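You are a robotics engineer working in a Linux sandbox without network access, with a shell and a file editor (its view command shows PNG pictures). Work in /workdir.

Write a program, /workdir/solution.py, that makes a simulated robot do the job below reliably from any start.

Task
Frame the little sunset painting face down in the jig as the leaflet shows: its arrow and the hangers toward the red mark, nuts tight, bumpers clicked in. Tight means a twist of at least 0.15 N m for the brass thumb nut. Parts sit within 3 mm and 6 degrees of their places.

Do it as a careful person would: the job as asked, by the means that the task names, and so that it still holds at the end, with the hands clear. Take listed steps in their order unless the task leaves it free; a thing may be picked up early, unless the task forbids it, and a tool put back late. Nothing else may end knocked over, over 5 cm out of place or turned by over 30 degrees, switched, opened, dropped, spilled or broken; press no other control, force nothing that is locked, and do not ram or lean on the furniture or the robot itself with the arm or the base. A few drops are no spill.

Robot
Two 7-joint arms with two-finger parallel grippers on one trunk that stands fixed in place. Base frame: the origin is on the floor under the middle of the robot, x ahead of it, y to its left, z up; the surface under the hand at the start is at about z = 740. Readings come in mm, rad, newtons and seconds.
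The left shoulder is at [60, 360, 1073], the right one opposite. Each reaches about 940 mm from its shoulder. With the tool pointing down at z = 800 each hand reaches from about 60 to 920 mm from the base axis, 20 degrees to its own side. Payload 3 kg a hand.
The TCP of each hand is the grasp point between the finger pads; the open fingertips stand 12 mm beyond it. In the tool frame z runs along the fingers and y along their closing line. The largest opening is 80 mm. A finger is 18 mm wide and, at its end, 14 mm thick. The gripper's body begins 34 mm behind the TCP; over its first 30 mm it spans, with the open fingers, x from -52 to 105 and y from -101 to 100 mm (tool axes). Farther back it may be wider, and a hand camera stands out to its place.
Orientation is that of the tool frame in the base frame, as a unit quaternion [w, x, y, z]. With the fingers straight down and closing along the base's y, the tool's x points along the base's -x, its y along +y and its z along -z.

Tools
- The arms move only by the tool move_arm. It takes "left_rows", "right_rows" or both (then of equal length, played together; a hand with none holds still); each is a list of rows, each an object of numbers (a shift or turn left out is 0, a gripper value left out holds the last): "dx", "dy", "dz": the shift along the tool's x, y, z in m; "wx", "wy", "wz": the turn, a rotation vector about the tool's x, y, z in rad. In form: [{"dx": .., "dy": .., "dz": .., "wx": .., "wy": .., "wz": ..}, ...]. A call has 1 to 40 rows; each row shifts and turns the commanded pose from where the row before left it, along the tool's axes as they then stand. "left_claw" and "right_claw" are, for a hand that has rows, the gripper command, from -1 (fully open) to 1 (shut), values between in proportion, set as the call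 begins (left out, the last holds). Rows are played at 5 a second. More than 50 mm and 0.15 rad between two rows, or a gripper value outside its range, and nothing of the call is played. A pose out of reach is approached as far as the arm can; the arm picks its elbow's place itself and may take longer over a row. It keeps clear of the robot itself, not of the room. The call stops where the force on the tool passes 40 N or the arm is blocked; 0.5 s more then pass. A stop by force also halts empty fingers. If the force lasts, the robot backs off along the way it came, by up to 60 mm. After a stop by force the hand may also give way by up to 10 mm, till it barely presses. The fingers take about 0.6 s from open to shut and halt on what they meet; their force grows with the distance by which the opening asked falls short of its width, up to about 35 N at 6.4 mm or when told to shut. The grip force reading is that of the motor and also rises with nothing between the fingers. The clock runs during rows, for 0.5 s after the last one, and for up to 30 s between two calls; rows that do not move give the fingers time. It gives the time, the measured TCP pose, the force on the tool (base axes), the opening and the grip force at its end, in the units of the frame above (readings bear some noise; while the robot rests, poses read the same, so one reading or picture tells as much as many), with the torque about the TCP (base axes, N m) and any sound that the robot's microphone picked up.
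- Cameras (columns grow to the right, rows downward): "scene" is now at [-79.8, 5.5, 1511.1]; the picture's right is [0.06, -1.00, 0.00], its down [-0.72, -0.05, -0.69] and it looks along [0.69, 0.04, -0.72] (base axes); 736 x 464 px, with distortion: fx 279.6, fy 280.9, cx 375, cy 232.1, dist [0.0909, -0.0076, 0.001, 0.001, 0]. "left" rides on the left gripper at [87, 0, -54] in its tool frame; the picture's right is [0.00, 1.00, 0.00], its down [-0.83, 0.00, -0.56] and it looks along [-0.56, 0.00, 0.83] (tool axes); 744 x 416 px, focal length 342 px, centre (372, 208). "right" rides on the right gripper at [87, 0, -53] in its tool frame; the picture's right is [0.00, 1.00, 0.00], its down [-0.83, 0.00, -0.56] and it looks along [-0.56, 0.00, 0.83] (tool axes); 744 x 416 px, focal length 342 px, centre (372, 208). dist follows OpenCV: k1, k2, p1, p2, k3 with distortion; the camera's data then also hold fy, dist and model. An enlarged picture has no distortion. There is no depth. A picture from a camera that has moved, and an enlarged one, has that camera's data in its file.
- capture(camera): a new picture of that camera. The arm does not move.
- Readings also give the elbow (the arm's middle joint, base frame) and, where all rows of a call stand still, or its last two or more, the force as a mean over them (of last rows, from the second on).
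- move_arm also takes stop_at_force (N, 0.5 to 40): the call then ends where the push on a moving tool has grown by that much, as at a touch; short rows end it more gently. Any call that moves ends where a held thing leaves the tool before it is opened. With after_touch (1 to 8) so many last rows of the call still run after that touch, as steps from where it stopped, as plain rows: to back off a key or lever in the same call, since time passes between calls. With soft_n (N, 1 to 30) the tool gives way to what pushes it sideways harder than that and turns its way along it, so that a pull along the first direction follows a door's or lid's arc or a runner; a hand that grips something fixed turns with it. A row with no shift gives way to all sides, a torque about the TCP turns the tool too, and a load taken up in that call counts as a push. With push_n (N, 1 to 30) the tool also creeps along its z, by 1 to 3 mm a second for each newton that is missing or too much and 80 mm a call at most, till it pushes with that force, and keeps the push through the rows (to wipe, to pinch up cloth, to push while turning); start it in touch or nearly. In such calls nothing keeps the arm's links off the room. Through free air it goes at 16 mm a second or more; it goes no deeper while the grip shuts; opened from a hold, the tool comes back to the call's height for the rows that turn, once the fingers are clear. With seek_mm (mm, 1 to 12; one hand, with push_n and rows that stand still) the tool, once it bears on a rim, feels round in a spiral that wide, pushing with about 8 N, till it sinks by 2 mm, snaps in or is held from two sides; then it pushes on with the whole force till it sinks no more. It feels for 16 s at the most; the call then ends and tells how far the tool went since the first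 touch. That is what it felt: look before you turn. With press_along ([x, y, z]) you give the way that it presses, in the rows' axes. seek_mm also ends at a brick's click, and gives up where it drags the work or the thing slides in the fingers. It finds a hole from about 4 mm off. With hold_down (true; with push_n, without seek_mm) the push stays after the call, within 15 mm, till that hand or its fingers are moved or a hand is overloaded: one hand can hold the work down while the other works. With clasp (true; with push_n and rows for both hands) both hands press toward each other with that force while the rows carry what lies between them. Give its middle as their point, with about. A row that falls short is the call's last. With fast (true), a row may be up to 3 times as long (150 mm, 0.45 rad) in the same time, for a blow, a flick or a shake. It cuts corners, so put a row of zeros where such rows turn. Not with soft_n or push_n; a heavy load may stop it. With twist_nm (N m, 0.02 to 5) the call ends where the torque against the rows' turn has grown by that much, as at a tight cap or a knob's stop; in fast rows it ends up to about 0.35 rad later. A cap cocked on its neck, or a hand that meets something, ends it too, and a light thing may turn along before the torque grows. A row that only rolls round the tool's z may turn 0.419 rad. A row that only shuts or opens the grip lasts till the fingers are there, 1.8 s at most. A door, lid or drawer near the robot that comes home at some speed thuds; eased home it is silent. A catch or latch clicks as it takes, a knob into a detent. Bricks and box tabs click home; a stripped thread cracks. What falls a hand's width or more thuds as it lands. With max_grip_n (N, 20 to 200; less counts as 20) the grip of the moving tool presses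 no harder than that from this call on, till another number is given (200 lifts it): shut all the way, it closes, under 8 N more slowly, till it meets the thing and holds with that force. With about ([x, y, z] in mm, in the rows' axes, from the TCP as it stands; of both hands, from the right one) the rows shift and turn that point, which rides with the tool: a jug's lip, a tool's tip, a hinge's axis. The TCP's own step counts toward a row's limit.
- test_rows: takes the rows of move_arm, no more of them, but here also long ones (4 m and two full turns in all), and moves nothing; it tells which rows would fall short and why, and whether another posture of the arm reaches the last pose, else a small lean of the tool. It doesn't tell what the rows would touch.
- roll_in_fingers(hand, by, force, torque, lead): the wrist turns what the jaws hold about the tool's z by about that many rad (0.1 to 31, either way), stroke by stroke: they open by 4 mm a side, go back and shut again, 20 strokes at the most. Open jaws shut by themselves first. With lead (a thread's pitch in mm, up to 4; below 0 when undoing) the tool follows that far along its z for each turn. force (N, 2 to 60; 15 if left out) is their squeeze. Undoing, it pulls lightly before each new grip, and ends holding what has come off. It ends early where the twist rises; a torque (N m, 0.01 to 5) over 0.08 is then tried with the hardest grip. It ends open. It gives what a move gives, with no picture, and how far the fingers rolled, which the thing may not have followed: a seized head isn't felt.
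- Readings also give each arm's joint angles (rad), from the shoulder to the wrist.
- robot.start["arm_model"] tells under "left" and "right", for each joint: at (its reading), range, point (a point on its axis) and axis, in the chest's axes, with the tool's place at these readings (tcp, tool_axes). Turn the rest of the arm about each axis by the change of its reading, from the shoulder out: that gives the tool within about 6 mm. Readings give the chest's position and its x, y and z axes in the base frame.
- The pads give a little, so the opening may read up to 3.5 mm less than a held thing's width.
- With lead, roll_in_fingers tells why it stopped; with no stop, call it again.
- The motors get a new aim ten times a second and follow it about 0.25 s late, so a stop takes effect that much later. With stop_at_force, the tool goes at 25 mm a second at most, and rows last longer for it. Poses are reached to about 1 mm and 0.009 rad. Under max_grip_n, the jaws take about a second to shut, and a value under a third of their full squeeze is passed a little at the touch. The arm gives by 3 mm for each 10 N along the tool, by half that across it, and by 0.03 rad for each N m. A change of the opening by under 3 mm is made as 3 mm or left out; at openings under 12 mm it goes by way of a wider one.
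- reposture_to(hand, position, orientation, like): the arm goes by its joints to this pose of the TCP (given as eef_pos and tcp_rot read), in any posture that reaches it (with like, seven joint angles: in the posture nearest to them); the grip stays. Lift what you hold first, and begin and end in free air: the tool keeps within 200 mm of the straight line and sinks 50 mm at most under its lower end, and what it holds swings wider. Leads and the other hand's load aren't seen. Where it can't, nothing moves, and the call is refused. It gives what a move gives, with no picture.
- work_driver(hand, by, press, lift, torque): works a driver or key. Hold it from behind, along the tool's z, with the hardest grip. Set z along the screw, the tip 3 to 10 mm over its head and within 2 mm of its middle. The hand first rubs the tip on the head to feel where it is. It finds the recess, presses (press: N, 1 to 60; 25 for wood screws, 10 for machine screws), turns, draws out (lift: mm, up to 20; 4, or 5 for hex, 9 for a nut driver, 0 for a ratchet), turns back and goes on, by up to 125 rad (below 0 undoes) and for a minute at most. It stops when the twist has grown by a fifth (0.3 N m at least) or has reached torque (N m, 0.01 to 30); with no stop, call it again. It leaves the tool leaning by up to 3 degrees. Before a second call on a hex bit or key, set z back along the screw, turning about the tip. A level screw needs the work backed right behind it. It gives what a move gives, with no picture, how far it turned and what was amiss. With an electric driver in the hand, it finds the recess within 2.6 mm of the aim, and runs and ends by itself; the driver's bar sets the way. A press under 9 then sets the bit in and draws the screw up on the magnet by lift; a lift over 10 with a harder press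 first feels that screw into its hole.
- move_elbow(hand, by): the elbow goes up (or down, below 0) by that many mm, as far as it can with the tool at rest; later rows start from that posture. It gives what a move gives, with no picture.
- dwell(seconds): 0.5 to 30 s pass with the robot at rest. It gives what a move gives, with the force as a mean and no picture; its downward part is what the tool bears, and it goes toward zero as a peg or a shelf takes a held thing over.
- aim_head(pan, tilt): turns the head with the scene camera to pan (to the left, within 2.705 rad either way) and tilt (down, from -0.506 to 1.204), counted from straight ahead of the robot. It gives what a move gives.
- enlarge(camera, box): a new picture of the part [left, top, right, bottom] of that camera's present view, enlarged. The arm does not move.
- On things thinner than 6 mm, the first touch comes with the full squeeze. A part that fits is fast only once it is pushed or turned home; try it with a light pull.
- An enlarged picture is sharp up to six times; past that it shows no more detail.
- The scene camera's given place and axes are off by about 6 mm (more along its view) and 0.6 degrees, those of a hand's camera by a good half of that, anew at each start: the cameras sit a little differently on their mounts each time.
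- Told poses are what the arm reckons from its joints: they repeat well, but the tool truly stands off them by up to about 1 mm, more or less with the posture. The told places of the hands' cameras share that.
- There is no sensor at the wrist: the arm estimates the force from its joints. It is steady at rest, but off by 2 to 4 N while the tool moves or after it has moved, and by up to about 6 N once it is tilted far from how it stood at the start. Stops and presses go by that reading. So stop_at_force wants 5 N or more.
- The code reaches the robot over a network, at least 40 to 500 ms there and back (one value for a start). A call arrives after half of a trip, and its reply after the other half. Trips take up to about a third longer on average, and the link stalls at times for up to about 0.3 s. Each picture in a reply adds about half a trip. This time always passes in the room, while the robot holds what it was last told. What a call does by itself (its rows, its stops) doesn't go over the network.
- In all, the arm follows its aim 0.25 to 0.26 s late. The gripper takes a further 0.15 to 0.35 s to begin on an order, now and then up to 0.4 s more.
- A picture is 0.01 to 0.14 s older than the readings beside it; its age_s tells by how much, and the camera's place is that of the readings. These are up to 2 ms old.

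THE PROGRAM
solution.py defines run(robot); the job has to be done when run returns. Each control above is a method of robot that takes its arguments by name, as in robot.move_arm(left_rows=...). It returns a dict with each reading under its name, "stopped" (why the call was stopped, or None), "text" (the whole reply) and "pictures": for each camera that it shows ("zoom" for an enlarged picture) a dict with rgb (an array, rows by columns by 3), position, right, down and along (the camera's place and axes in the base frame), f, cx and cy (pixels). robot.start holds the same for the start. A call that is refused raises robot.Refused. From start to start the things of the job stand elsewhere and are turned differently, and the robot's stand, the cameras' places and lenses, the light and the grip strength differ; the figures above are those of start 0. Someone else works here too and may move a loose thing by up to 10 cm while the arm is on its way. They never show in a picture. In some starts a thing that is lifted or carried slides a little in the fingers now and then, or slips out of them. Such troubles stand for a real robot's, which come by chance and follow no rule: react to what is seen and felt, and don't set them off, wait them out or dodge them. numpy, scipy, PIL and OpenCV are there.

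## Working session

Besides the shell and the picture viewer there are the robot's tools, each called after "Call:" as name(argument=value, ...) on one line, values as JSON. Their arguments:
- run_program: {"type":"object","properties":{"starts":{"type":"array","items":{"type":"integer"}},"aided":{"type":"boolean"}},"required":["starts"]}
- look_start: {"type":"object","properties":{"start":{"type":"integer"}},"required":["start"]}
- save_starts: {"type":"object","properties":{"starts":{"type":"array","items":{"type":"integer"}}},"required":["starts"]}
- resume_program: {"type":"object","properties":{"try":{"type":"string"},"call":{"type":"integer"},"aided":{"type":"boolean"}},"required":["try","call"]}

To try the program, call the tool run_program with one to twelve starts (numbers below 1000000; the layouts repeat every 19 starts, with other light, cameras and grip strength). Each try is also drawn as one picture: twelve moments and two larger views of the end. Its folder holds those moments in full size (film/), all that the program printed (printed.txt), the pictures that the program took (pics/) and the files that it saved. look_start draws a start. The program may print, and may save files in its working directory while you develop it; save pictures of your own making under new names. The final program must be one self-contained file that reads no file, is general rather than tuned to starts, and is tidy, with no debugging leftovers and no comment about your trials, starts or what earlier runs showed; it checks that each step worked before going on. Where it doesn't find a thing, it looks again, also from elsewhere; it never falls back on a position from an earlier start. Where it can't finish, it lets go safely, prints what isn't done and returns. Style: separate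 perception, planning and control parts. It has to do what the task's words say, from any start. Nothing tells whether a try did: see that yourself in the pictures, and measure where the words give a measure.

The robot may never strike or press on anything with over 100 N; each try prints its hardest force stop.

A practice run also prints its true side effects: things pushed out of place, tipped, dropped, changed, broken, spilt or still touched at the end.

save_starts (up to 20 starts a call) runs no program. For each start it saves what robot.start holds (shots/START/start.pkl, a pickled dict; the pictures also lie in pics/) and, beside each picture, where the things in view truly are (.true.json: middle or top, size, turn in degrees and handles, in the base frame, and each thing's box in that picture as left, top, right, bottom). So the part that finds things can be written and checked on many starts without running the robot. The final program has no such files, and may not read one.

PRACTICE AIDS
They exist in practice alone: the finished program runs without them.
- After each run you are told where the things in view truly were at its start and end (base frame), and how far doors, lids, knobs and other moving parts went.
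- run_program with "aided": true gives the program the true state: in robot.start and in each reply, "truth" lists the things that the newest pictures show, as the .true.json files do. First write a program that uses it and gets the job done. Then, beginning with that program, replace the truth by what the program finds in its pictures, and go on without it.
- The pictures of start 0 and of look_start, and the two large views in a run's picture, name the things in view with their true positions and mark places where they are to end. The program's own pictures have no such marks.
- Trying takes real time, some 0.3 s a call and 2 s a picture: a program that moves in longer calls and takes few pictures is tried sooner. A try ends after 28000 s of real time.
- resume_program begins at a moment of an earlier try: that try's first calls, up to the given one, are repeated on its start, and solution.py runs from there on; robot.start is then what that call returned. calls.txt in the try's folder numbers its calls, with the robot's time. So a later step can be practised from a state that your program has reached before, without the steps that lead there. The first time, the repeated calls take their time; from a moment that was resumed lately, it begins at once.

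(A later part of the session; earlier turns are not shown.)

Call:
run_program(starts=[0,1,3,4,5,7])

```text
start 0: the program ran to its end; ended at 62 s after 46 calls; force stops 0; side effects: none; picture: runs/032_start0/film.png
truly, at the start (base frame, mm): hanger frame bar middle [761.0, 553.0, 760.0], turned -4.0 degrees; drilled frame bar middle [746.0, 415.0, 760.0], turned 2.0 degrees; short frame bar middle [646.0, 483.0, 760.0], turned 1.0 degrees; short frame bar middle [657.0, 680.0, 760.0], turned -160.0 degrees; yellow bow-tie peg middle [730.0, 28.0, 746.0], turned -102.0 degrees; white canvas clip middle [843.0, 225.0, 743.0], turned 60.0 degrees; yellow bow-tie peg middle [508.0, -43.0, 746.0], turned -2.0 degrees; white canvas clip middle [661.0, -86.0, 756.0], turned 61.0 degrees; yellow bow-tie peg middle [504.0, 87.0, 746.0], turned -48.0 degrees; white canvas clip middle [806.0, -2.0, 743.0], turned -48.0 degrees; yellow bow-tie peg middle [502.0, -201.0, 746.0], turned 83.0 degrees; white canvas clip middle [860.0, 91.0, 743.0], turned 56.0 degrees; little sunset painting middle [798.0, -96.0, 780.0], turned -86.0 degrees; brass thumb nut middle [542.0, 37.0, 745.0], turned -169.0 degrees; brass thumb nut middle [530.0, -124.0, 753.0], turned -139.0 degrees; brass thumb nut middle [858.0, -230.0, 745.0], turned 33.0 degrees
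truly, at the end (base frame, mm): hanger frame bar middle [761.0, 553.0, 760.0], turned -4.0 degrees; drilled frame bar middle [746.0, 415.0, 760.0], turned 2.0 degrees; short frame bar middle [646.0, 483.0, 760.0], turned 1.0 degrees; short frame bar middle [657.0, 680.0, 760.0], turned -160.0 degrees; yellow bow-tie peg middle [730.0, 28.0, 746.0], turned -102.0 degrees; white canvas clip middle [843.0, 225.0, 743.0], turned 60.0 degrees; yellow bow-tie peg middle [508.0, -43.0, 746.0], turned -2.0 degrees; white canvas clip middle [661.0, -86.0, 756.0], turned 61.0 degrees; yellow bow-tie peg middle [504.0, 87.0, 746.0], turned -48.0 degrees; white canvas clip middle [806.0, -2.0, 743.0], turned -48.0 degrees; yellow bow-tie peg middle [502.0, -201.0, 746.0], turned 83.0 degrees; white canvas clip middle [860.0, 91.0, 743.0], turned 56.0 degrees; little sunset painting middle [798.0, -96.0, 780.0], turned -86.0 degrees; brass thumb nut middle [542.0, 37.0, 745.0], turned -169.0 degrees; brass thumb nut middle [530.0, -124.0, 753.0], turned -139.0 degrees; brass thumb nut middle [858.0, -230.0, 745.0], turned 33.0 degrees
pa100/2.0 sh73 dr71 ha65 sh65 cl75 pe84 cl69 cl67 pe80 pe86 pe78 cl60 bu80/1.1 nu74 bu77/1.1 nu64 nu61 nu71 cl44/1.11 bu40/1.7 pe56/1.2 bu42/1.2 bu49/1.7 bu46/1.8 | missing {'peg': -1} ['ji', 'le', 'ra', 'bo']
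CHECKPOINT survey call 46 t=61.9 real=308

start 1: the program ran to its end; ended at 66 s after 46 calls; force stops 0; side effects: none; picture: runs/032_start1/film.png
truly, at the start (base frame, mm): hanger frame bar middle [621.0, 428.0, 760.0], turned 1.0 degrees; drilled frame bar middle [580.0, 306.0, 760.0], turned 175.0 degrees; short frame bar middle [562.0, 366.0, 760.0], turned 2.0 degrees; short frame bar middle [612.0, 567.0, 760.0], turned 145.0 degrees; yellow bow-tie peg middle [588.0, -319.0, 746.0], turned 92.0 degrees; white canvas clip middle [603.0, 33.0, 755.0], turned 49.0 degrees; yellow bow-tie peg middle [424.0, -105.0, 754.0], turned 104.0 degrees; white canvas clip middle [495.0, -51.0, 745.0], turned 97.0 degrees; yellow bow-tie peg middle [670.0, -89.0, 746.0], turned -171.0 degrees; white canvas clip middle [431.0, -49.0, 743.0], turned 109.0 degrees; yellow bow-tie peg middle [594.0, -59.0, 746.0], turned -167.0 degrees; white canvas clip middle [587.0, 131.0, 755.0], turned 29.0 degrees; little sunset painting middle [700.0, -192.0, 780.0], turned -77.0 degrees; brass thumb nut middle [616.0, -95.0, 745.0], turned -180.0 degrees; brass thumb nut middle [436.0, 36.0, 745.0], turned 126.0 degrees; brass thumb nut middle [638.0, -329.0, 745.0], turned 45.0 degrees
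truly, at the end (base frame, mm): hanger frame bar middle [621.0, 428.0, 760.0], turned 1.0 degrees; drilled frame bar middle [580.0, 306.0, 760.0], turned 175.0 degrees; short frame bar middle [562.0, 366.0, 760.0], turned 2.0 degrees; short frame bar middle [612.0, 567.0, 760.0], turned 145.0 degrees; yellow bow-tie peg middle [588.0, -319.0, 746.0], turned 92.0 degrees; white canvas clip middle [603.0, 33.0, 755.0], turned 49.0 degrees; yellow bow-tie peg middle [424.0, -105.0, 754.0], turned 104.0 degrees; white canvas clip middle [495.0, -51.0, 745.0], turned 97.0 degrees; yellow bow-tie peg middle [670.0, -89.0, 746.0], turned -171.0 degrees; white canvas clip middle [431.0, -49.0, 743.0], turned 109.0 degrees; yellow bow-tie peg middle [594.0, -59.0, 746.0], turned -167.0 degrees; white canvas clip middle [587.0, 131.0, 755.0], turned 29.0 degrees; little sunset painting middle [700.0, -192.0, 780.0], turned -77.0 degrees; brass thumb nut middle [616.0, -95.0, 745.0], turned -180.0 degrees; brass thumb nut middle [436.0, 36.0, 745.0], turned 126.0 degrees; brass thumb nut middle [638.0, -329.0, 745.0], turned 45.0 degrees
pa100/2.0 dr80 sh77 ha71 sh70 pe90 cl71/2.2 cl72 pe86 pe84 cl69 cl66 pe76 nu73 nu71 nu70 bu89/1.0 bu69/1.0 nu61 cl41/1.3 nu60/1.1 bu46/1.8 bu43/1.1 | missing {'nut': -1} ['ji', 'le', 'ra', 'bo']
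CHECKPOINT survey call 46 t=65.3 real=312

start 3: the program ran to its end; ended at 80 s after 46 calls; force stops 0; side effects: none; picture: runs/032_start3/film.png
truly, at the start (base frame, mm): hanger frame bar middle [526.0, 439.0, 760.0], turned -35.0 degrees; drilled frame bar middle [513.0, 314.0, 760.0], turned -2.0 degrees; short frame bar middle [692.0, 202.0, 760.0], turned 85.0 degrees; short frame bar middle [636.0, 575.0, 760.0], turned 170.0 degrees; yellow bow-tie peg middle [468.0, -246.0, 754.0], turned 117.0 degrees; white canvas clip middle [502.0, 110.0, 755.0], turned 168.0 degrees; yellow bow-tie peg middle [434.0, -252.0, 754.0], turned 103.0 degrees; white canvas clip middle [586.0, 75.0, 755.0], turned -58.0 degrees; yellow bow-tie peg middle [692.0, -77.0, 746.0], turned -46.0 degrees; white canvas clip middle [540.0, -367.0, 743.0], turned 117.0 degrees; yellow bow-tie peg middle [487.0, -308.0, 754.0], turned -98.0 degrees; white canvas clip middle [347.0, -193.0, 743.0], turned -53.0 degrees; little sunset painting middle [656.0, -223.0, 780.0], turned -83.0 degrees; brass thumb nut middle [467.0, -169.0, 753.0], turned 102.0 degrees; brass thumb nut middle [581.0, -87.0, 745.0], turned -118.0 degrees; brass thumb nut middle [445.0, -65.0, 745.0], turned 171.0 degrees
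truly, at the end (base frame, mm): hanger frame bar middle [526.0, 439.0, 760.0], turned -35.0 degrees; drilled frame bar middle [513.0, 314.0, 760.0], turned -2.0 degrees; short frame bar middle [692.0, 202.0, 760.0], turned 85.0 degrees; short frame bar middle [636.0, 575.0, 760.0], turned 170.0 degrees; yellow bow-tie peg middle [468.0, -246.0, 754.0], turned 117.0 degrees; white canvas clip middle [502.0, 110.0, 755.0], turned 168.0 degrees; yellow bow-tie peg middle [434.0, -252.0, 754.0], turned 103.0 degrees; white canvas clip middle [586.0, 75.0, 755.0], turned -58.0 degrees; yellow bow-tie peg middle [692.0, -77.0, 746.0], turned -46.0 degrees; white canvas clip middle [540.0, -367.0, 743.0], turned 117.0 degrees; yellow bow-tie peg middle [487.0, -308.0, 754.0], turned -98.0 degrees; white canvas clip middle [347.0, -193.0, 743.0], turned -53.0 degrees; little sunset painting middle [656.0, -223.0, 780.0], turned -83.0 degrees; brass thumb nut middle [467.0, -169.0, 753.0], turned 102.0 degrees; brass thumb nut middle [581.0, -87.0, 745.0], turned -118.0 degrees; brass thumb nut middle [445.0, -65.0, 745.0], turned 171.0 degrees
pa100/2.0 dr78 sh78 ha76 cl78 cl79 cl73 pe88 cl77 pe80 pe79 pe76 bu83/1.0 bu83/1.1 nu73 nu74 nu64 nu64 cl45/1.1 cl42/1.14 bu42/1.3 cl41/1.1 pe53/1.1 bu44/1.3 bu42/1.9 bu41/1.10 | missing {'short bar': 1} ['ji', 'le', 'ra', 'bo']
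CHECKPOINT survey call 46 t=78.8 real=329

start 4: the program ran to its end; ended at 107 s after 56 calls; force stops 0; side effects: none; picture: runs/032_start4/film.png
truly, at the start (base frame, mm): hanger frame bar middle [509.0, 302.0, 760.0], turned 6.0 degrees; drilled frame bar middle [556.0, 151.0, 760.0], turned -5.0 degrees; short frame bar middle [534.0, 216.0, 760.0], turned 176.0 degrees; short frame bar middle [396.0, 405.0, 760.0], turned 167.0 degrees; yellow bow-tie peg middle [633.0, -175.0, 746.0], turned -160.0 degrees; white canvas clip middle [612.0, -496.0, 743.0], turned 107.0 degrees; yellow bow-tie peg middle [499.0, -519.0, 746.0], turned -54.0 degrees; white canvas clip middle [427.0, -524.0, 743.0], turned 41.0 degrees; yellow bow-tie peg middle [488.0, -294.0, 746.0], turned 109.0 degrees; white canvas clip middle [342.0, 3.0, 750.0], turned -48.0 degrees; yellow bow-tie peg middle [603.0, -221.0, 746.0], turned -105.0 degrees; white canvas clip middle [409.0, -324.0, 751.0], turned -149.0 degrees; little sunset painting middle [579.0, -342.0, 780.0], turned -89.0 degrees; brass thumb nut middle [337.0, -487.0, 750.0], turned -9.0 degrees; brass thumb nut middle [351.0, -312.0, 753.0], turned 40.0 degrees; brass thumb nut middle [347.0, -176.0, 749.0], turned 56.0 degrees
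truly, at the end (base frame, mm): drilled frame bar middle [556.0, 151.0, 760.0], turned -5.0 degrees; short frame bar middle [534.0, 216.0, 760.0], turned 176.0 degrees; short frame bar middle [396.0, 405.0, 760.0], turned 167.0 degrees; yellow bow-tie peg middle [633.0, -175.0, 746.0], turned -160.0 degrees; white canvas clip middle [612.0, -496.0, 743.0], turned 107.0 degrees; yellow bow-tie peg middle [499.0, -519.0, 746.0], turned -54.0 degrees; white canvas clip middle [427.0, -524.0, 743.0], turned 41.0 degrees; yellow bow-tie peg middle [488.0, -294.0, 746.0], turned 109.0 degrees; white canvas clip middle [342.0, 3.0, 750.0], turned -48.0 degrees; yellow bow-tie peg middle [603.0, -221.0, 746.0], turned -105.0 degrees; white canvas clip middle [409.0, -324.0, 751.0], turned -149.0 degrees; little sunset painting middle [579.0, -342.0, 780.0], turned -89.0 degrees; brass thumb nut middle [337.0, -487.0, 750.0], turned -9.0 degrees; brass thumb nut middle [351.0, -312.0, 753.0], turned 40.0 degrees; brass thumb nut middle [347.0, -176.0, 749.0], turned 56.0 degrees; brass thumb nut middle [290.0, -259.0, 745.0], turned 78.0 degrees
pa100/2.0 sh75 sh74 dr73 ha72 cl77 pe90 cl72 pe84 pe82 cl78 pe78/1.2 nu75/1.44 nu73 nu65 bu77 nu64/1.1 bu60/1.2 nu62/1.0 bu50/1.1 bu45 cl42/1.11 bu93 bu43/1.9 cl60 | missing {'nut': -1, 'bumper': -1} ['ji', 'le', 'ra', 'bo']
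CHECKPOINT survey call 56 t=107.3 real=355

start 5: the program ran to its end; ended at 58 s after 46 calls; force stops 0; side effects: none; picture: runs/032_start5/film.png
truly, at the start (base frame, mm): hanger frame bar middle [498.0, 395.0, 760.0], turned -178.0 degrees; drilled frame bar middle [580.0, 257.0, 760.0], turned -3.0 degrees; short frame bar middle [605.0, 320.0, 760.0], turned 7.0 degrees; short frame bar middle [555.0, 472.0, 760.0], turned -178.0 degrees; yellow bow-tie peg middle [408.0, 144.0, 746.0], turned 119.0 degrees; white canvas clip middle [422.0, -7.0, 743.0], turned 118.0 degrees; yellow bow-tie peg middle [499.0, -343.0, 754.0], turned -49.0 degrees; white canvas clip middle [642.0, -45.0, 755.0], turned 67.0 degrees; yellow bow-tie peg middle [439.0, -116.0, 746.0], turned 16.0 degrees; white canvas clip middle [557.0, -334.0, 756.0], turned 13.0 degrees; yellow bow-tie peg middle [608.0, -194.0, 746.0], turned 149.0 degrees; white canvas clip middle [592.0, 101.0, 755.0], turned -11.0 degrees; little sunset painting middle [713.0, -174.0, 780.0], turned -95.0 degrees; brass thumb nut middle [398.0, -68.0, 745.0], turned 119.0 degrees; brass thumb nut middle [721.0, 36.0, 745.0], turned 65.0 degrees; brass thumb nut middle [615.0, -407.0, 745.0], turned 114.0 degrees
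truly, at the end (base frame, mm): hanger frame bar middle [498.0, 395.0, 760.0], turned -178.0 degrees; drilled frame bar middle [580.0, 257.0, 760.0], turned -3.0 degrees; short frame bar middle [605.0, 320.0, 760.0], turned 7.0 degrees; short frame bar middle [555.0, 472.0, 760.0], turned -178.0 degrees; yellow bow-tie peg middle [408.0, 144.0, 746.0], turned 119.0 degrees; white canvas clip middle [422.0, -7.0, 743.0], turned 118.0 degrees; yellow bow-tie peg middle [499.0, -343.0, 754.0], turned -49.0 degrees; white canvas clip middle [642.0, -45.0, 755.0], turned 67.0 degrees; yellow bow-tie peg middle [439.0, -116.0, 746.0], turned 16.0 degrees; white canvas clip middle [557.0, -334.0, 756.0], turned 13.0 degrees; yellow bow-tie peg middle [608.0, -194.0, 746.0], turned 149.0 degrees; white canvas clip middle [592.0, 101.0, 755.0], turned -11.0 degrees; little sunset painting middle [713.0, -174.0, 780.0], turned -95.0 degrees; brass thumb nut middle [398.0, -68.0, 745.0], turned 119.0 degrees; brass thumb nut middle [721.0, 36.0, 745.0], turned 65.0 degrees; brass thumb nut middle [615.0, -407.0, 745.0], turned 114.0 degrees
pa100/2.0 dr77 sh76 sh74 ha70 cl72 pe87 pe86 cl71 cl70 pe80 pe80 cl71 bu85/1.0 bu85/1.0 nu74 nu69 nu66 nu65 nu66/1.1 bu49/1.1 bu49/1.4 bu42/1.8 bu49/1.10 bu48/1.8 | missing {'nut': -1} ['ji', 'le', 'ra', 'bo']
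CHECKPOINT survey call 46 t=57.8 real=292

start 7: the program ran to its end; ended at 62 s after 46 calls; force stops 0; side effects: none; picture: runs/032_start7/film.png
truly, at the start (base frame, mm): hanger frame bar middle [513.0, 469.0, 760.0], turned 157.0 degrees; drilled frame bar middle [535.0, 358.0, 760.0], turned 0.0 degrees; short frame bar middle [695.0, 224.0, 760.0], turned -93.0 degrees; short frame bar middle [616.0, 614.0, 760.0], turned 24.0 degrees; yellow bow-tie peg middle [674.0, -18.0, 746.0], turned 82.0 degrees; white canvas clip middle [665.0, -289.0, 743.0], turned 7.0 degrees; yellow bow-tie peg middle [461.0, -307.0, 746.0], turned -36.0 degrees; white canvas clip middle [407.0, -11.0, 753.0], turned 162.0 degrees; yellow bow-tie peg middle [373.0, 178.0, 746.0], turned 136.0 degrees; white canvas clip middle [573.0, 168.0, 755.0], turned -84.0 degrees; yellow bow-tie peg middle [521.0, -16.0, 746.0], turned -18.0 degrees; white canvas clip middle [571.0, 118.0, 755.0], turned 24.0 degrees; little sunset painting middle [650.0, -172.0, 780.0], turned -95.0 degrees; brass thumb nut middle [466.0, -21.0, 750.0], turned -172.0 degrees; brass thumb nut middle [584.0, -25.0, 745.0], turned -119.0 degrees; brass thumb nut middle [508.0, -321.0, 745.0], turned -99.0 degrees
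truly, at the end (base frame, mm): hanger frame bar middle [513.0, 469.0, 760.0], turned 157.0 degrees; drilled frame bar middle [535.0, 358.0, 760.0], turned 0.0 degrees; short frame bar middle [695.0, 224.0, 760.0], turned -93.0 degrees; short frame bar middle [616.0, 614.0, 760.0], turned 24.0 degrees; yellow bow-tie peg middle [674.0, -18.0, 746.0], turned 82.0 degrees; white canvas clip middle [665.0, -289.0, 743.0], turned 7.0 degrees; yellow bow-tie peg middle [461.0, -307.0, 746.0], turned -36.0 degrees; white canvas clip middle [407.0, -11.0, 753.0], turned 162.0 degrees; yellow bow-tie peg middle [373.0, 178.0, 746.0], turned 136.0 degrees; white canvas clip middle [573.0, 168.0, 755.0], turned -84.0 degrees; yellow bow-tie peg middle [521.0, -16.0, 746.0], turned -18.0 degrees; white canvas clip middle [571.0, 118.0, 755.0], turned 24.0 degrees; little sunset painting middle [650.0, -172.0, 780.0], turned -95.0 degrees; brass thumb nut middle [466.0, -21.0, 750.0], turned -172.0 degrees; brass thumb nut middle [584.0, -25.0, 745.0], turned -119.0 degrees; brass thumb nut middle [508.0, -321.0, 745.0], turned -99.0 degrees
pa100/2.0 dr71 sh69 sh68 ha64 pe84 cl70 pe84 pe85 pe77 cl64 cl56 cl92 nu70/0.11 nu73 nu62/1.1 nu64 bu62/1.5 bu58/1.2 nu64/1.1 bu46/1.12 bu44/1.1 | missing {'nut': -1} ['ji', 'le', 'ra', 'bo']
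CHECKPOINT survey call 46 t=62.0 real=310
```

```bash
cd /workdir; ls; wc -l src/*.py dev/*.py
```

```text
dev
old
pics
runs
shots
solution.py
src
start0
survey.py
survey.txt
   104 src/a_geometry.py
   204 src/b_shapes.py
   218 src/c_parts.py
   293 src/d_fit.py
   301 src/e_detect.py
    74 src/f_kinematics.py
   150 src/g_world.py
   336 src/h_plan.py
   190 src/i_arm.py
    66 src/j_crew.py
   155 src/k_look.py
   315 src/l_skills.py
    98 src/m_job.py
    24 dev/ba.py
    51 dev/base0.py
    31 dev/collect1.py
    23 dev/collect2.py
    58 dev/debug.py
    22 dev/lib.py
    33 dev/m_bar.py
    51 dev/m_fing.py
    25 dev/m_jig.py
    12 dev/m_jig2.py
    43 dev/m_nut.py
    24 dev/m_small.py
    66 dev/measure.py
    13 dev/mont.py
     7 dev/off.py
    34 dev/t_small.py
    17 dev/x1.py
    36 dev/x10.py
    22 dev/x11.py
    27 dev/x12.py
    18 dev/x2.py
     6 dev/x3.py
    13 dev/x4.py
    17 dev/x5.py
    34 dev/x6.py
    44 dev/x7.py
    16 dev/x8.py
    21 dev/x9.py
    46 dev/x_survey.py
     2 dev/xs.py
  3340 total
```

```bash
cd /workdir; cat src/a_geometry.py src/b_shapes.py src/c_parts.py
```

```text
import collections
import contextlib
import copy
import functools
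import itertools
import math
from dataclasses import dataclass, field

import cv2
import numpy as np
from scipy import ndimage
from scipy.spatial import ConvexHull
from scipy.spatial.transform import Rotation

# =============================================================================
# Geometry. Lengths are in mm, angles in degrees, poses are 4 x 4 matrices.
# =============================================================================

X, Y, Z = np.eye(3)


def unit(v):
    v = np.asarray(v, float)
    return v / np.maximum(np.linalg.norm(v, axis=-1, keepdims=True), 1e-12)


def shift(x=0.0, y=0.0, z=0.0):
    pose = np.eye(4)
    pose[:3, 3] = x, y, z
    return pose


def turn(axis, degrees):
    pose = np.eye(4)
    pose[:3, :3] = cv2.Rodrigues(unit(axis) * math.radians(degrees))[0]
    return pose


def from_axes(x, y, z, origin=(0, 0, 0)):
    pose = np.eye(4)
    pose[:3] = np.column_stack([x, y, z, origin])
    return pose


def nudge(step):
    """The pose made of a shift (mm) and a rotation vector (rad)."""
    pose = shift(*step[:3])
    pose[:3, :3] = cv2.Rodrigues(np.array(step[3:], float))[0]
    return pose


def step_of(pose):
    """The inverse of nudge."""
    return np.r_[pose[:3, 3], Rotation.from_matrix(pose[:3, :3]).as_rotvec()]


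def inverse(pose):
    out = np.eye(4)
    out[:3, :3] = pose[:3, :3].T
    out[:3, 3] = -pose[:3, :3].T @ pose[:3, 3]
    return out


def carry(pose, points):
    return np.asarray(points, float) @ pose[:3, :3].T + pose[:3, 3]


def placed(pose, origin):
    """The pose with the same orientation at another origin."""
    out = pose.copy()
    out[:3, 3] = origin
    return out


def raised(pose, height):
    return shift(z=height) @ pose


def angle_between(a, b):
    return math.degrees(math.acos(np.clip(unit(a) @ unit(b), -1, 1)))


def angle_apart(a, b):
    """The angle between the orientations of two poses."""
    return math.degrees(math.acos(np.clip((np.sum(a[:3, :3] * b[:3, :3]) - 1) / 2, -1, 1)))


def distance(a, b):
    return float(np.linalg.norm(a[:3, 3] - b[:3, 3]))


def heading(direction):
    return math.degrees(math.atan2(direction[1], direction[0]))


def swing(a, b):
    """The least turn that takes direction a to direction b."""
    axis = np.cross(a, b)
    if np.linalg.norm(axis) < 1e-9:
        axis = np.cross(a, X if abs(unit(a)[0]) < 0.9 else Y)
    return turn(axis, angle_between(a, b))


DOWN = turn(Y, 180)  # the tool pointing down, its camera toward the robot


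# =============================================================================
# Shapes: convex solids for hiding and touching, and edges for matching pictures.
# =============================================================================

class Solid:
    """A convex solid, held as the planes that bound it."""

    def __init__(self, corners):
        self.corners = np.asarray(corners, float)
        planes = ConvexHull(self.corners).equations
        self.planes = planes[np.unique(np.round(planes, 4), axis=0, return_index=True)[1]]
        self.middle = (self.corners.min(0) + self.corners.max(0)) / 2
        self.radius = np.linalg.norm(self.corners - self.middle, axis=1).max()

    def gap(self, points):
        """How far each point is outside at least; below zero it is inside."""
        return (self.planes[:, :3] @ points.T + self.planes[:, 3:]).max(0)

    def hides(self, points, eye):
        """Which points lie behind the solid as seen from eye."""
        rays = eye - points
        length2 = np.sum(rays * rays, axis=1)
        along = np.clip(np.sum((self.middle - points) * rays, axis=1) / length2, 0, 1)
        near = np.linalg.norm(points + along[:, None] * rays - self.middle, axis=1) < self.radius
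        hidden = np.zeros(len(points), bool)
        if near.any():
            start = points[near] @ self.planes[:, :3].T + self.planes[:, 3] + 0.03
            rate = rays[near] @ self.planes[:, :3].T
            rate = np.where(np.abs(rate) < 1e-9, 1e-9, rate)
            cross = -start / rate
            enter = np.where(rate < 0, cross, 0).max(1)
            leave = np.where(rate > 0, cross, 1).min(1)
            hidden[near] = np.minimum(leave, 1) > np.maximum(enter, 0)
        return hidden


def box_corners(x, y, z):
    return np.array(list(itertools.product(x, y, z)), float)


def rectangle(x, y):
    return np.array([(x[0], y[0]), (x[1], y[0]), (x[1], y[1]), (x[0], y[1])], float)


def circle(radius, x=0.0, y=0.0, sides=32):
    angles = np.arange(sides) * 2 * np.pi / sides
    fair = radius * (1 + (np.pi / sides) ** 2 / 3)
    return np.c_[x + fair * np.cos(angles), y + fair * np.sin(angles)]


def ring(outline, z):
    """An outline as points in space, counter-clockwise from above."""
    outline = np.asarray(outline, float)
    ahead = np.roll(outline, -1, axis=0)
    if np.sum(outline[:, 0] * ahead[:, 1] - outline[:, 1] * ahead[:, 0]) < 0:
        outline = outline[::-1]
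    return np.c_[outline, np.full(len(outline), z)]


class Shape:
    """A rigid thing. Each edge knows its two faces, how round it is, and
    whether it shows only as an outline (on a curved wall)."""

    def __init__(self, spacing):
        self.spacing = spacing
        self.solids = []
        self.edges = []

    def edge(self, a, b, face1, face2, rounding=0.0, smooth=False, weight=1.0):
        self.edges.append(np.r_[a, b, face1, face2, rounding, smooth, weight])

    def solid(self, corners, pose=np.eye(4)):
        self.solids.append(Solid(carry(pose, corners)))

    def loft(self, rings, pose=np.eye(4), rounding=0.0, smooth=False, pieces=None, rims=None):
        """A body through rings that lie above one another. rims weighs each ring's edges."""
        rings = [carry(pose, r) for r in rings]
        count, up = len(rings[0]), pose[:3, 2]
        walls = [unit(np.cross(np.roll(low, -1, axis=0) - low, high - low))
                 for low, high in zip(rings, rings[1:])]
        faces = [np.tile(-up, (count, 1))] + walls + [np.tile(up, (count, 1))]
        for k, points in enumerate(rings):
            weight = 1.0 if rims is None else rims[k]
            for i in range(count):
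                if weight:
                    self.edge(points[i], points[(i + 1) % count], faces[k][i], faces[k + 1][i],
                              rounding, weight=weight)
                if k + 1 < len(rings):
                    self.edge(points[i], rings[k + 1][i], walls[k][i - 1], walls[k][i],
                              0.0 if smooth else rounding, smooth)
        for piece in pieces or [range(count)]:
            self.solid(np.vstack([points[list(piece)] for points in rings]))

    def prism(self, outline, z, **options):
        self.loft([ring(outline, z[0]), ring(outline, z[1])], **options)

    def lathe(self, profile, x=0.0, y=0.0, sides=32, **options):
        self.loft([ring(circle(r, x, y, sides), z) for r, z in profile], smooth=True, **options)

    def mark(self, outline, z, face=Z, weight=1.0):
        """An outline that lies flat in a face: a print, or the rim of a hole."""
        points = ring(outline, z)
        for a, b in zip(points, np.roll(points, -1, axis=0)):
            self.edge(a, b, face, face, weight=weight)

    def finish(self):
        """Spreads sample points along the edges."""
        self.edges = edges = np.array(self.edges).reshape(-1, 15)
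        lengths = np.linalg.norm(edges[:, 3:6] - edges[:, :3], axis=1)
        counts = np.maximum(1, np.round(lengths / self.spacing)).astype(int)
        self.owner = np.repeat(np.arange(len(edges)), counts)
        self.share = np.concatenate([(np.arange(n) + 0.5) / n for n in counts] or [[]])
        self.lay_samples(edges)
        self.corners = np.vstack([s.corners for s in self.solids])
        self.low, self.high = self.corners.min(0), self.corners.max(0)
        self.middle = (self.low + self.high) / 2
        self.radius = np.linalg.norm(self.corners - self.middle, axis=1).max()
        points = np.vstack([self.corners, self.sharp_points])
        self.feelers = points[np.unique(np.round(points / 1.5), axis=0, return_index=True)[1]]
        return self

    def lay_samples(self, edges):
        rows = edges[self.owner]
        span = rows[:, 3:6] - rows[:, :3]
        self.tangents = unit(span)
        self.face1, self.face2 = rows[:, 6:9], rows[:, 9:12]
        self.bisectors = unit(self.face1 + self.face2)
        self.rounding, self.smooth = rows[:, 12], rows[:, 13] > 0
        self.sharp_points = rows[:, :3] + self.share[:, None] * span
        inset = self.rounding / np.sum(self.bisectors * self.face1, axis=1)
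        self.cores = self.sharp_points - inset[:, None] * self.bisectors
        pitch = np.linalg.norm(span, axis=1) / np.bincount(self.owner)[self.owner]
        self.weights = rows[:, 14] * np.minimum(1.0, pitch / self.spacing)

    def hides(self, points, eye):
        hidden = np.zeros(len(points), bool)
        for solid in self.solids:
            hidden |= solid.hides(points, eye)
        return hidden

    def edge_points(self, eye):
        """Where the samples seem to lie from eye, which of them face it, and which are outline."""
        sight = unit(eye - self.cores)
        front1 = np.sum(sight * self.face1, axis=1) > 0
        front2 = np.sum(sight * self.face2, axis=1) > 0
        outline = front1 != front2
        grazing = unit(np.cross(sight, self.tangents))
        grazing *= np.sign(np.sum(grazing * self.bisectors, axis=1))[:, None]
        points = self.cores + self.rounding[:, None] * np.where(outline[:, None], grazing, self.bisectors)
        return points, outline | (front1 & ~self.smooth), outline

    def visible(self, eye):
        """The samples that show from eye: their numbers, places and whether they are outline."""
        points, facing, outline = self.edge_points(eye)
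        chosen = np.flatnonzero(facing)
        chosen = chosen[~self.hides(self.sharp_points[chosen], eye)]
        return chosen, points[chosen], outline[chosen]


@dataclass(eq=False)
class Body:
    """A shape at a pose."""
    shape: Shape
    pose: np.ndarray

    @property
    def middle(self):
        return carry(self.pose, self.shape.middle)

    def hides(self, points, eye):
        local = inverse(self.pose)
        return self.shape.hides(carry(local, points), carry(local, eye))

    @property
    def corners(self):
        return carry(self.pose, self.shape.corners)

    @property
    def inner(self):
        """Points well inside the body."""
        return carry(self.pose, self.shape.middle + 0.7 * (self.shape.feelers - self.shape.middle))

    def overlaps(self, other):
        """Whether a good part of this body lies within the other."""
        inner = carry(inverse(other.pose), self.inner)
        return np.mean(np.any([solid.gap(inner) < 0 for solid in other.shape.solids], axis=0)) > 0.2

    def gap(self, points, beyond=30.0):
        """The least distance of points from the body, or beyond if they are all farther."""
        local, least = carry(inverse(self.pose), points), beyond
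        local = local[np.all((local > self.shape.low - beyond) & (local < self.shape.high + beyond), axis=1)]
        if len(local):
            least = min(least, *(solid.gap(local).min() for solid in self.shape.solids))
        return least

    def clearance(self, other, beyond=30.0):
        if np.linalg.norm(self.middle - other.middle) > self.shape.radius + other.shape.radius + beyond:
            return beyond
        return min(self.gap(carry(other.pose, other.shape.feelers), beyond),
                   other.gap(carry(self.pose, self.shape.feelers), beyond))


# =============================================================================
# The kit and the hand. A part's z points up once it is built in.
# =============================================================================

SIDEWAYS = from_axes(X, Z, -Y)  # lays an outline drawn in x and z out along y
JIG_THICKNESS = 12.0
FRAME_HALF = np.array([90.0, 115.5])
BAR_WIDTH, BAR_HEIGHT, LIP_HEIGHT = 26.0, 21.0, 4.6
STUD_INSET, STUD_TOP = 12.9, 41.0
POCKET_INSET = 21.5  # from the frame's corner along the mitre
HOLE_OFFSET, HOLE_DEPTH = 62.0, 8.0
PAINTING_HALF, PAINTING_THICKNESS, CROSSBAR = np.array([63.5, 89.0]), 16.0, 20.0
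FINGER_TIP = 12.0


def jig_shape():
    """Origin in the middle of the felt, x toward the red mark."""
    shape = Shape(4)
    shape.prism(rectangle((-120.2, 120.2), (-145.3, 145.3)), (-JIG_THICKNESS, 0), rounding=1, rims=(0.1, 1))
    shape.mark(rectangle((-90.6, 90.6), (-116.2, 116.2)), 0)
    shape.mark([(100, -14.2), (117.2, 0), (100, 14.2)], 0, weight=3)
    for sx, sy in itertools.product((-1, 1), repeat=2):
        for inner, sign, span, pose in ((91.0, sx, (-sy * 71.2, -sy * 133.9), SIDEWAYS),
                                        (116.55, sy, (sx * 50.6, sx * 91), from_axes(Y, Z, X))):
            profile = np.array([(0, 0), (17.5, 0), (17.5, 12.8), (3, 12.8), (0, 8)]) + (inner, 0)
            shape.prism(profile * (sign, 1), sorted(span), pose=pose)
        shape.mark(circle(3.8, sx * 100.5, sy * 126.1, 16), 13.3)
    return shape.finish()


def bar_shape(half, holes=False, hangers=False):
    """Origin in the middle of the outer lower edge, y toward the inside of the frame."""
    shape = Shape(2.5)
    corner, along, into = np.array([half, 0]), unit([-1, 1]), unit([-1, -1])
    pocket = corner + along * POCKET_INSET
    end = np.array([corner, pocket - 3.86 * along, pocket - 6.56 * along + 11.15 * into,
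                    pocket + 6.56 * along + 11.15 * into, pocket + 3.86 * along, corner + (-BAR_WIDTH, BAR_WIDTH)])
    shape.prism(np.vstack([end, end[::-1] * (-1, 1)]), (LIP_HEIGHT, BAR_HEIGHT), rims=(0.3, 1))
    shape.prism([(half, 0), (half - 32, 32), (32 - half, 32), (-half, 0)], (0, LIP_HEIGHT),
                rounding=1, rims=(1, 0.3))
    shape.lathe([(2.5, BAR_HEIGHT), (2.5, STUD_TOP - 2), (1.2, STUD_TOP)], 0, STUD_INSET, 12, rims=(1, 0, 0.5))
    for side in (-1, 1):
        if holes:
            shape.mark(circle(7.27, side * HOLE_OFFSET, STUD_INSET), BAR_HEIGHT)
        if hangers:
            shape.solid(box_corners((side * 52, side * 72), (3, 23), (BAR_HEIGHT, BAR_HEIGHT + 5)))
    return shape.finish()


def peg_shape():
    shape = Shape(1)
    shape.prism([(0, -3.15), (10.9, -6), (10.9, 6), (0, 3.15), (-10.9, 6), (-10.9, -6)], (-6.5, 6.5),
                rounding=0.6, pieces=((0, 1, 2, 3), (3, 4, 5, 0)))
    return shape.finish()


def clip_shape():
    """Origin under the hole, x toward the long end."""
    shape = Shape(1)
    shape.prism(rectangle((-16.7, 25.3), (-7, 7)), (0, 5.7), rounding=0.4)
    shape.prism([(-16.7, 0), (-16.7, -5.3), (-14.9, -5.3), (-13.6, -2), (-13.6, 0)], (-7, 7),
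                pose=SIDEWAYS, rounding=0.3)
    shape.mark(circle(3, sides=16), 5.7, weight=2)
    shape.mark(circle(3, sides=16), 0, -Z, weight=2)
    return shape.finish()


def nut_shape():
    """Origin under the boss."""
    shape = Shape(1)
    shape.lathe([(10.3, 3.2), (10.9, 3.8), (10.9, 10.4), (10.3, 11)], rims=(1, 0.3, 0.3, 1))
    shape.lathe([(4.75, 0), (5.35, 0.6), (5.35, 3.2)], sides=24, rims=(1, 0.3, 0.5))
    shape.mark(circle(2.86, sides=16), 11, weight=2)
    shape.mark(circle(3.46, sides=16), 0, -Z, weight=2)
    return shape.finish()


def bumper_shape():
    shape = Shape(1)
    shape.lathe([(6, -8.5), (7, -7.5), (7, 7.5), (6, 8.5)], sides=24, rims=(1, 0.3, 0.3, 1))
    return shape.finish()


def painting_shape():
    """Origin in the middle of the painted face, z toward its back, x along the arrow."""
    shape = Shape(4)
    (x, y), back, canvas = PAINTING_HALF, PAINTING_THICKNESS, 4.0
    shape.prism(rectangle((-x, x), (-y, y)), (0, back), rounding=0.8, rims=(1, 0.3))
    shape.solids.clear()
    shape.solid(box_corners((-x, x), (-y, y), (0, canvas)))
    shape.solid(box_corners((-44.5, 44.5), (-CROSSBAR / 2, CROSSBAR / 2), (0, back)))
    shape.mark(rectangle((1 - x, x - 1), (1 - y, y - 1)), back)
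    shape.mark([(29.5, 0), (8, 7.2), (8, 2), (-28.5, 2), (-28.5, -2), (8, -2), (8, -7.2)], back, weight=2)
    for side in (-1, 1):
        shape.solid(box_corners((side * 44.5, side * x), (-y, y), (0, back)))
        shape.solid(box_corners((-x, x), (side * 70, side * y), (0, back)))
        shape.mark(rectangle((-44.5, 44.5), (side * CROSSBAR / 2, side * 70)), back)
    return shape.finish()


def rack_shape():
    shape = Shape(3)
    shape.prism(rectangle((-60, 60), (-50, 50)), (0, 8), rounding=0.5)
    for side in (-1, 1):
        shape.prism(rectangle((-56, 56), (side * 36.3, side * 46.7)), (8, 32), rounding=0.5, rims=(0.5, 1))
    return shape.finish()


def board_shape():
    shape = Shape(4)
    shape.prism(rectangle((-75, 75), (-125, 125)), (0, 8), rounding=1, rims=(0.3, 1))
    shape.prism(rectangle((38, 60), (-70, 115)), (8, 16), rounding=0.5, rims=(0.5, 1))
    return shape.finish()


def leaflet_shape():
    """Origin in the middle of the foot, x up the sheet."""
    shape = Shape(6)
    shape.prism(rectangle((0, 306), (-214.5, 214.5)), (-8, 0), rims=(0, 1))
    for x in (7.5, 96.5, 185, 274):
        shape.edge((x, -205, 0), (x, 205, 0), Z, Z)
    for x, y in ((7.5, -205), (96.5, -102.5), (7.5, 0), (96.5, 102.5), (7.5, 205)):
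        shape.edge((x, y, 0), (274, y, 0), Z, Z)
    shape.mark(rectangle((11, 80.5), (-144.5, -60.5)), 0, weight=3)
    return shape.finish()


@functools.lru_cache(maxsize=None)
def finger_shape(opening, margin=0.0):
    """Both fingers in the tool's frame, grown by a margin."""
    shape = Shape(1.5)
    half, tip = 8.4 + margin, 10.5 + margin
    corner = [(half - 2.6 + 2.6 * math.cos(a), tip - 2.6 + 2.6 * math.sin(a)) for a in np.radians([0, 30, 60, 90])]
    pad = [(half, -6.5), *corner, *[(-x, z) for x, z in corner[::-1]], (-half, -6.5)]
    for side in (-1, 1):
        def span(inner, outer):
            return side * (opening / 2 + np.array([inner - margin, outer + margin]))
        shape.loft([ring(pad, y) for y in sorted(-span(-0.2, 14.5))], pose=SIDEWAYS, smooth=True)
        shape.solid(box_corners((-half + 3, half - 3), span(0, 14), (tip - 1, FINGER_TIP + margin)))
        shape.loft([ring(rectangle((-half - 3.1, half + 3.1), span(22.3, 30.2)), -33),
                    ring(rectangle((-half - 0.35, half + 0.35), span(7.85, 15.5)), -6.5)], rims=(0, 1))
    return shape.finish()


def palm_shape():
    """The gripper's body with camera and wrist, in the tool's frame."""
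    shape = Shape(4)
    shape.loft([ring(rectangle((-27, 27), (-101, 101)), -98), ring(rectangle((-22, 22), (-101, 101)), -46),
                ring(rectangle((-15, 15), (-98, 98)), -33)])
    shape.prism(rectangle((-53, -20), (-22, 22)), (-82, -45))
    shape.prism([(20, -82), (85, -82), (105, -67), (85, -45), (67, -58), (20, -70)], (-19, 19), pose=SIDEWAYS)
    shape.prism(circle(50, sides=8), (-240, -98))
    return shape.finish()


JIG, RACK, BOARD, LEAFLET, PALM = jig_shape(), rack_shape(), board_shape(), leaflet_shape(), palm_shape()
HANGER_BAR = bar_shape(FRAME_HALF[1], hangers=True)
DRILLED_BAR = bar_shape(FRAME_HALF[1], holes=True)
SHORT_BAR = bar_shape(FRAME_HALF[0])
PEG, CLIP, NUT, BUMPER, PAINTING = peg_shape(), clip_shape(), nut_shape(), bumper_shape(), painting_shape()
BARS = (HANGER_BAR, DRILLED_BAR, SHORT_BAR)
NAMES = {HANGER_BAR: "hanger bar", DRILLED_BAR: "drilled bar", SHORT_BAR: "short bar", PEG: "peg", CLIP: "clip",
         NUT: "nut", BUMPER: "bumper", PAINTING: "painting", RACK: "rack", BOARD: "board", JIG: "jig",
         LEAFLET: "leaflet"}
KIT = {HANGER_BAR: 1, DRILLED_BAR: 1, SHORT_BAR: 2, PEG: 4, PAINTING: 1, CLIP: 4, NUT: 4, BUMPER: 2}
CAMERA = from_axes(Y, unit([-0.8267, 0, -0.5627]), unit([-0.5627, 0, 0.8267]), (86.6, 0, -54))  # in the tool's frame

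# The ways in which a small part can lie: how it is tipped, and the headings that tell it apart.
LIES = {
    PEG: [(tip, range(0, 180, 12)) for tip in (np.eye(4), turn(X, 90), turn(Y, 90))],
    CLIP: [(tip, range(0, 360, 8)) for tip in (turn(Y, 7), turn(X, 180), turn(X, 90), turn(X, -90))],
    NUT: [(np.eye(4), [0]), (turn(X, 180), [0])] + [(turn(Y, a), range(0, 360, 30)) for a in (30, 55, 90)],
    BUMPER: [(np.eye(4), [0]), (turn(Y, 90), range(0, 180, 15))],
}
ROUND = (NUT, BUMPER)


def stances(shape, side):
    """The directions in a part's frame that point up when it rests on level ground, each with the
    quarter turns that it then lacks to stand upright. Round parts may lie with a given side up."""
    if shape is PEG:
        return [(sign * axis, lack) for sign in (1, -1) for axis, lack in ((Z, 0), (Y, 1), (X, 1))]
    if shape is CLIP:
        return [(turn(Y, 7)[2, :3], 0), (Y, 1), (-Y, 1), (-Z, 2)]
    if shape in ROUND:
        side = unit(side * (1, 1, 0) + (1e-9, 0, 0))
        return [(Z, 0), (side, 1), (-side, 1), (-Z, 2 if shape is NUT else 0)]
    return [(Z, 0), (-Z, 2)]


def stance(body):
    """The nearest stance of a body, the quarter turns that it lacks, and the angle to it."""
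    up = body.pose[2, :3]
    nearest, lack = max(stances(body.shape, up), key=lambda pair: pair[0] @ up)
    return nearest, lack, angle_between(nearest, up)


def alike(body, pose):
    """Of the poses in which a body looks the same, the one nearest to a given pose."""
    if body.shape in ROUND:
        axis = body.pose[:3, 2] * (-1 if body.shape is BUMPER and body.pose[:3, 2] @ pose[:3, 2] < 0 else 1)
        return placed(swing(pose[:3, 2], axis) @ pose, body.pose[:3, 3])
    twins = [np.eye(4)] + [turn(axis, 180) for axis in (X, Y, Z) if body.shape is PEG]
    return min((body.pose @ twin for twin in twins), key=lambda twin: angle_apart(twin, pose))


def set_down(shape, attitude, spot):
    """The body in an attitude with its middle over a spot and its lowest point on it."""
    corners = carry(placed(attitude, (0, 0, 0)), shape.corners)
    middle = attitude[:3, :3] @ shape.middle
    return Body(shape, placed(attitude, np.asarray(spot) - (middle[0], middle[1], corners[:, 2].min())))


def laid_flat(body, ground):
    """The body in its nearest stance on the ground."""
    return set_down(body.shape, body.pose @ swing(stance(body)[0], body.pose[2, :3]), (*body.middle[:2], ground))
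```

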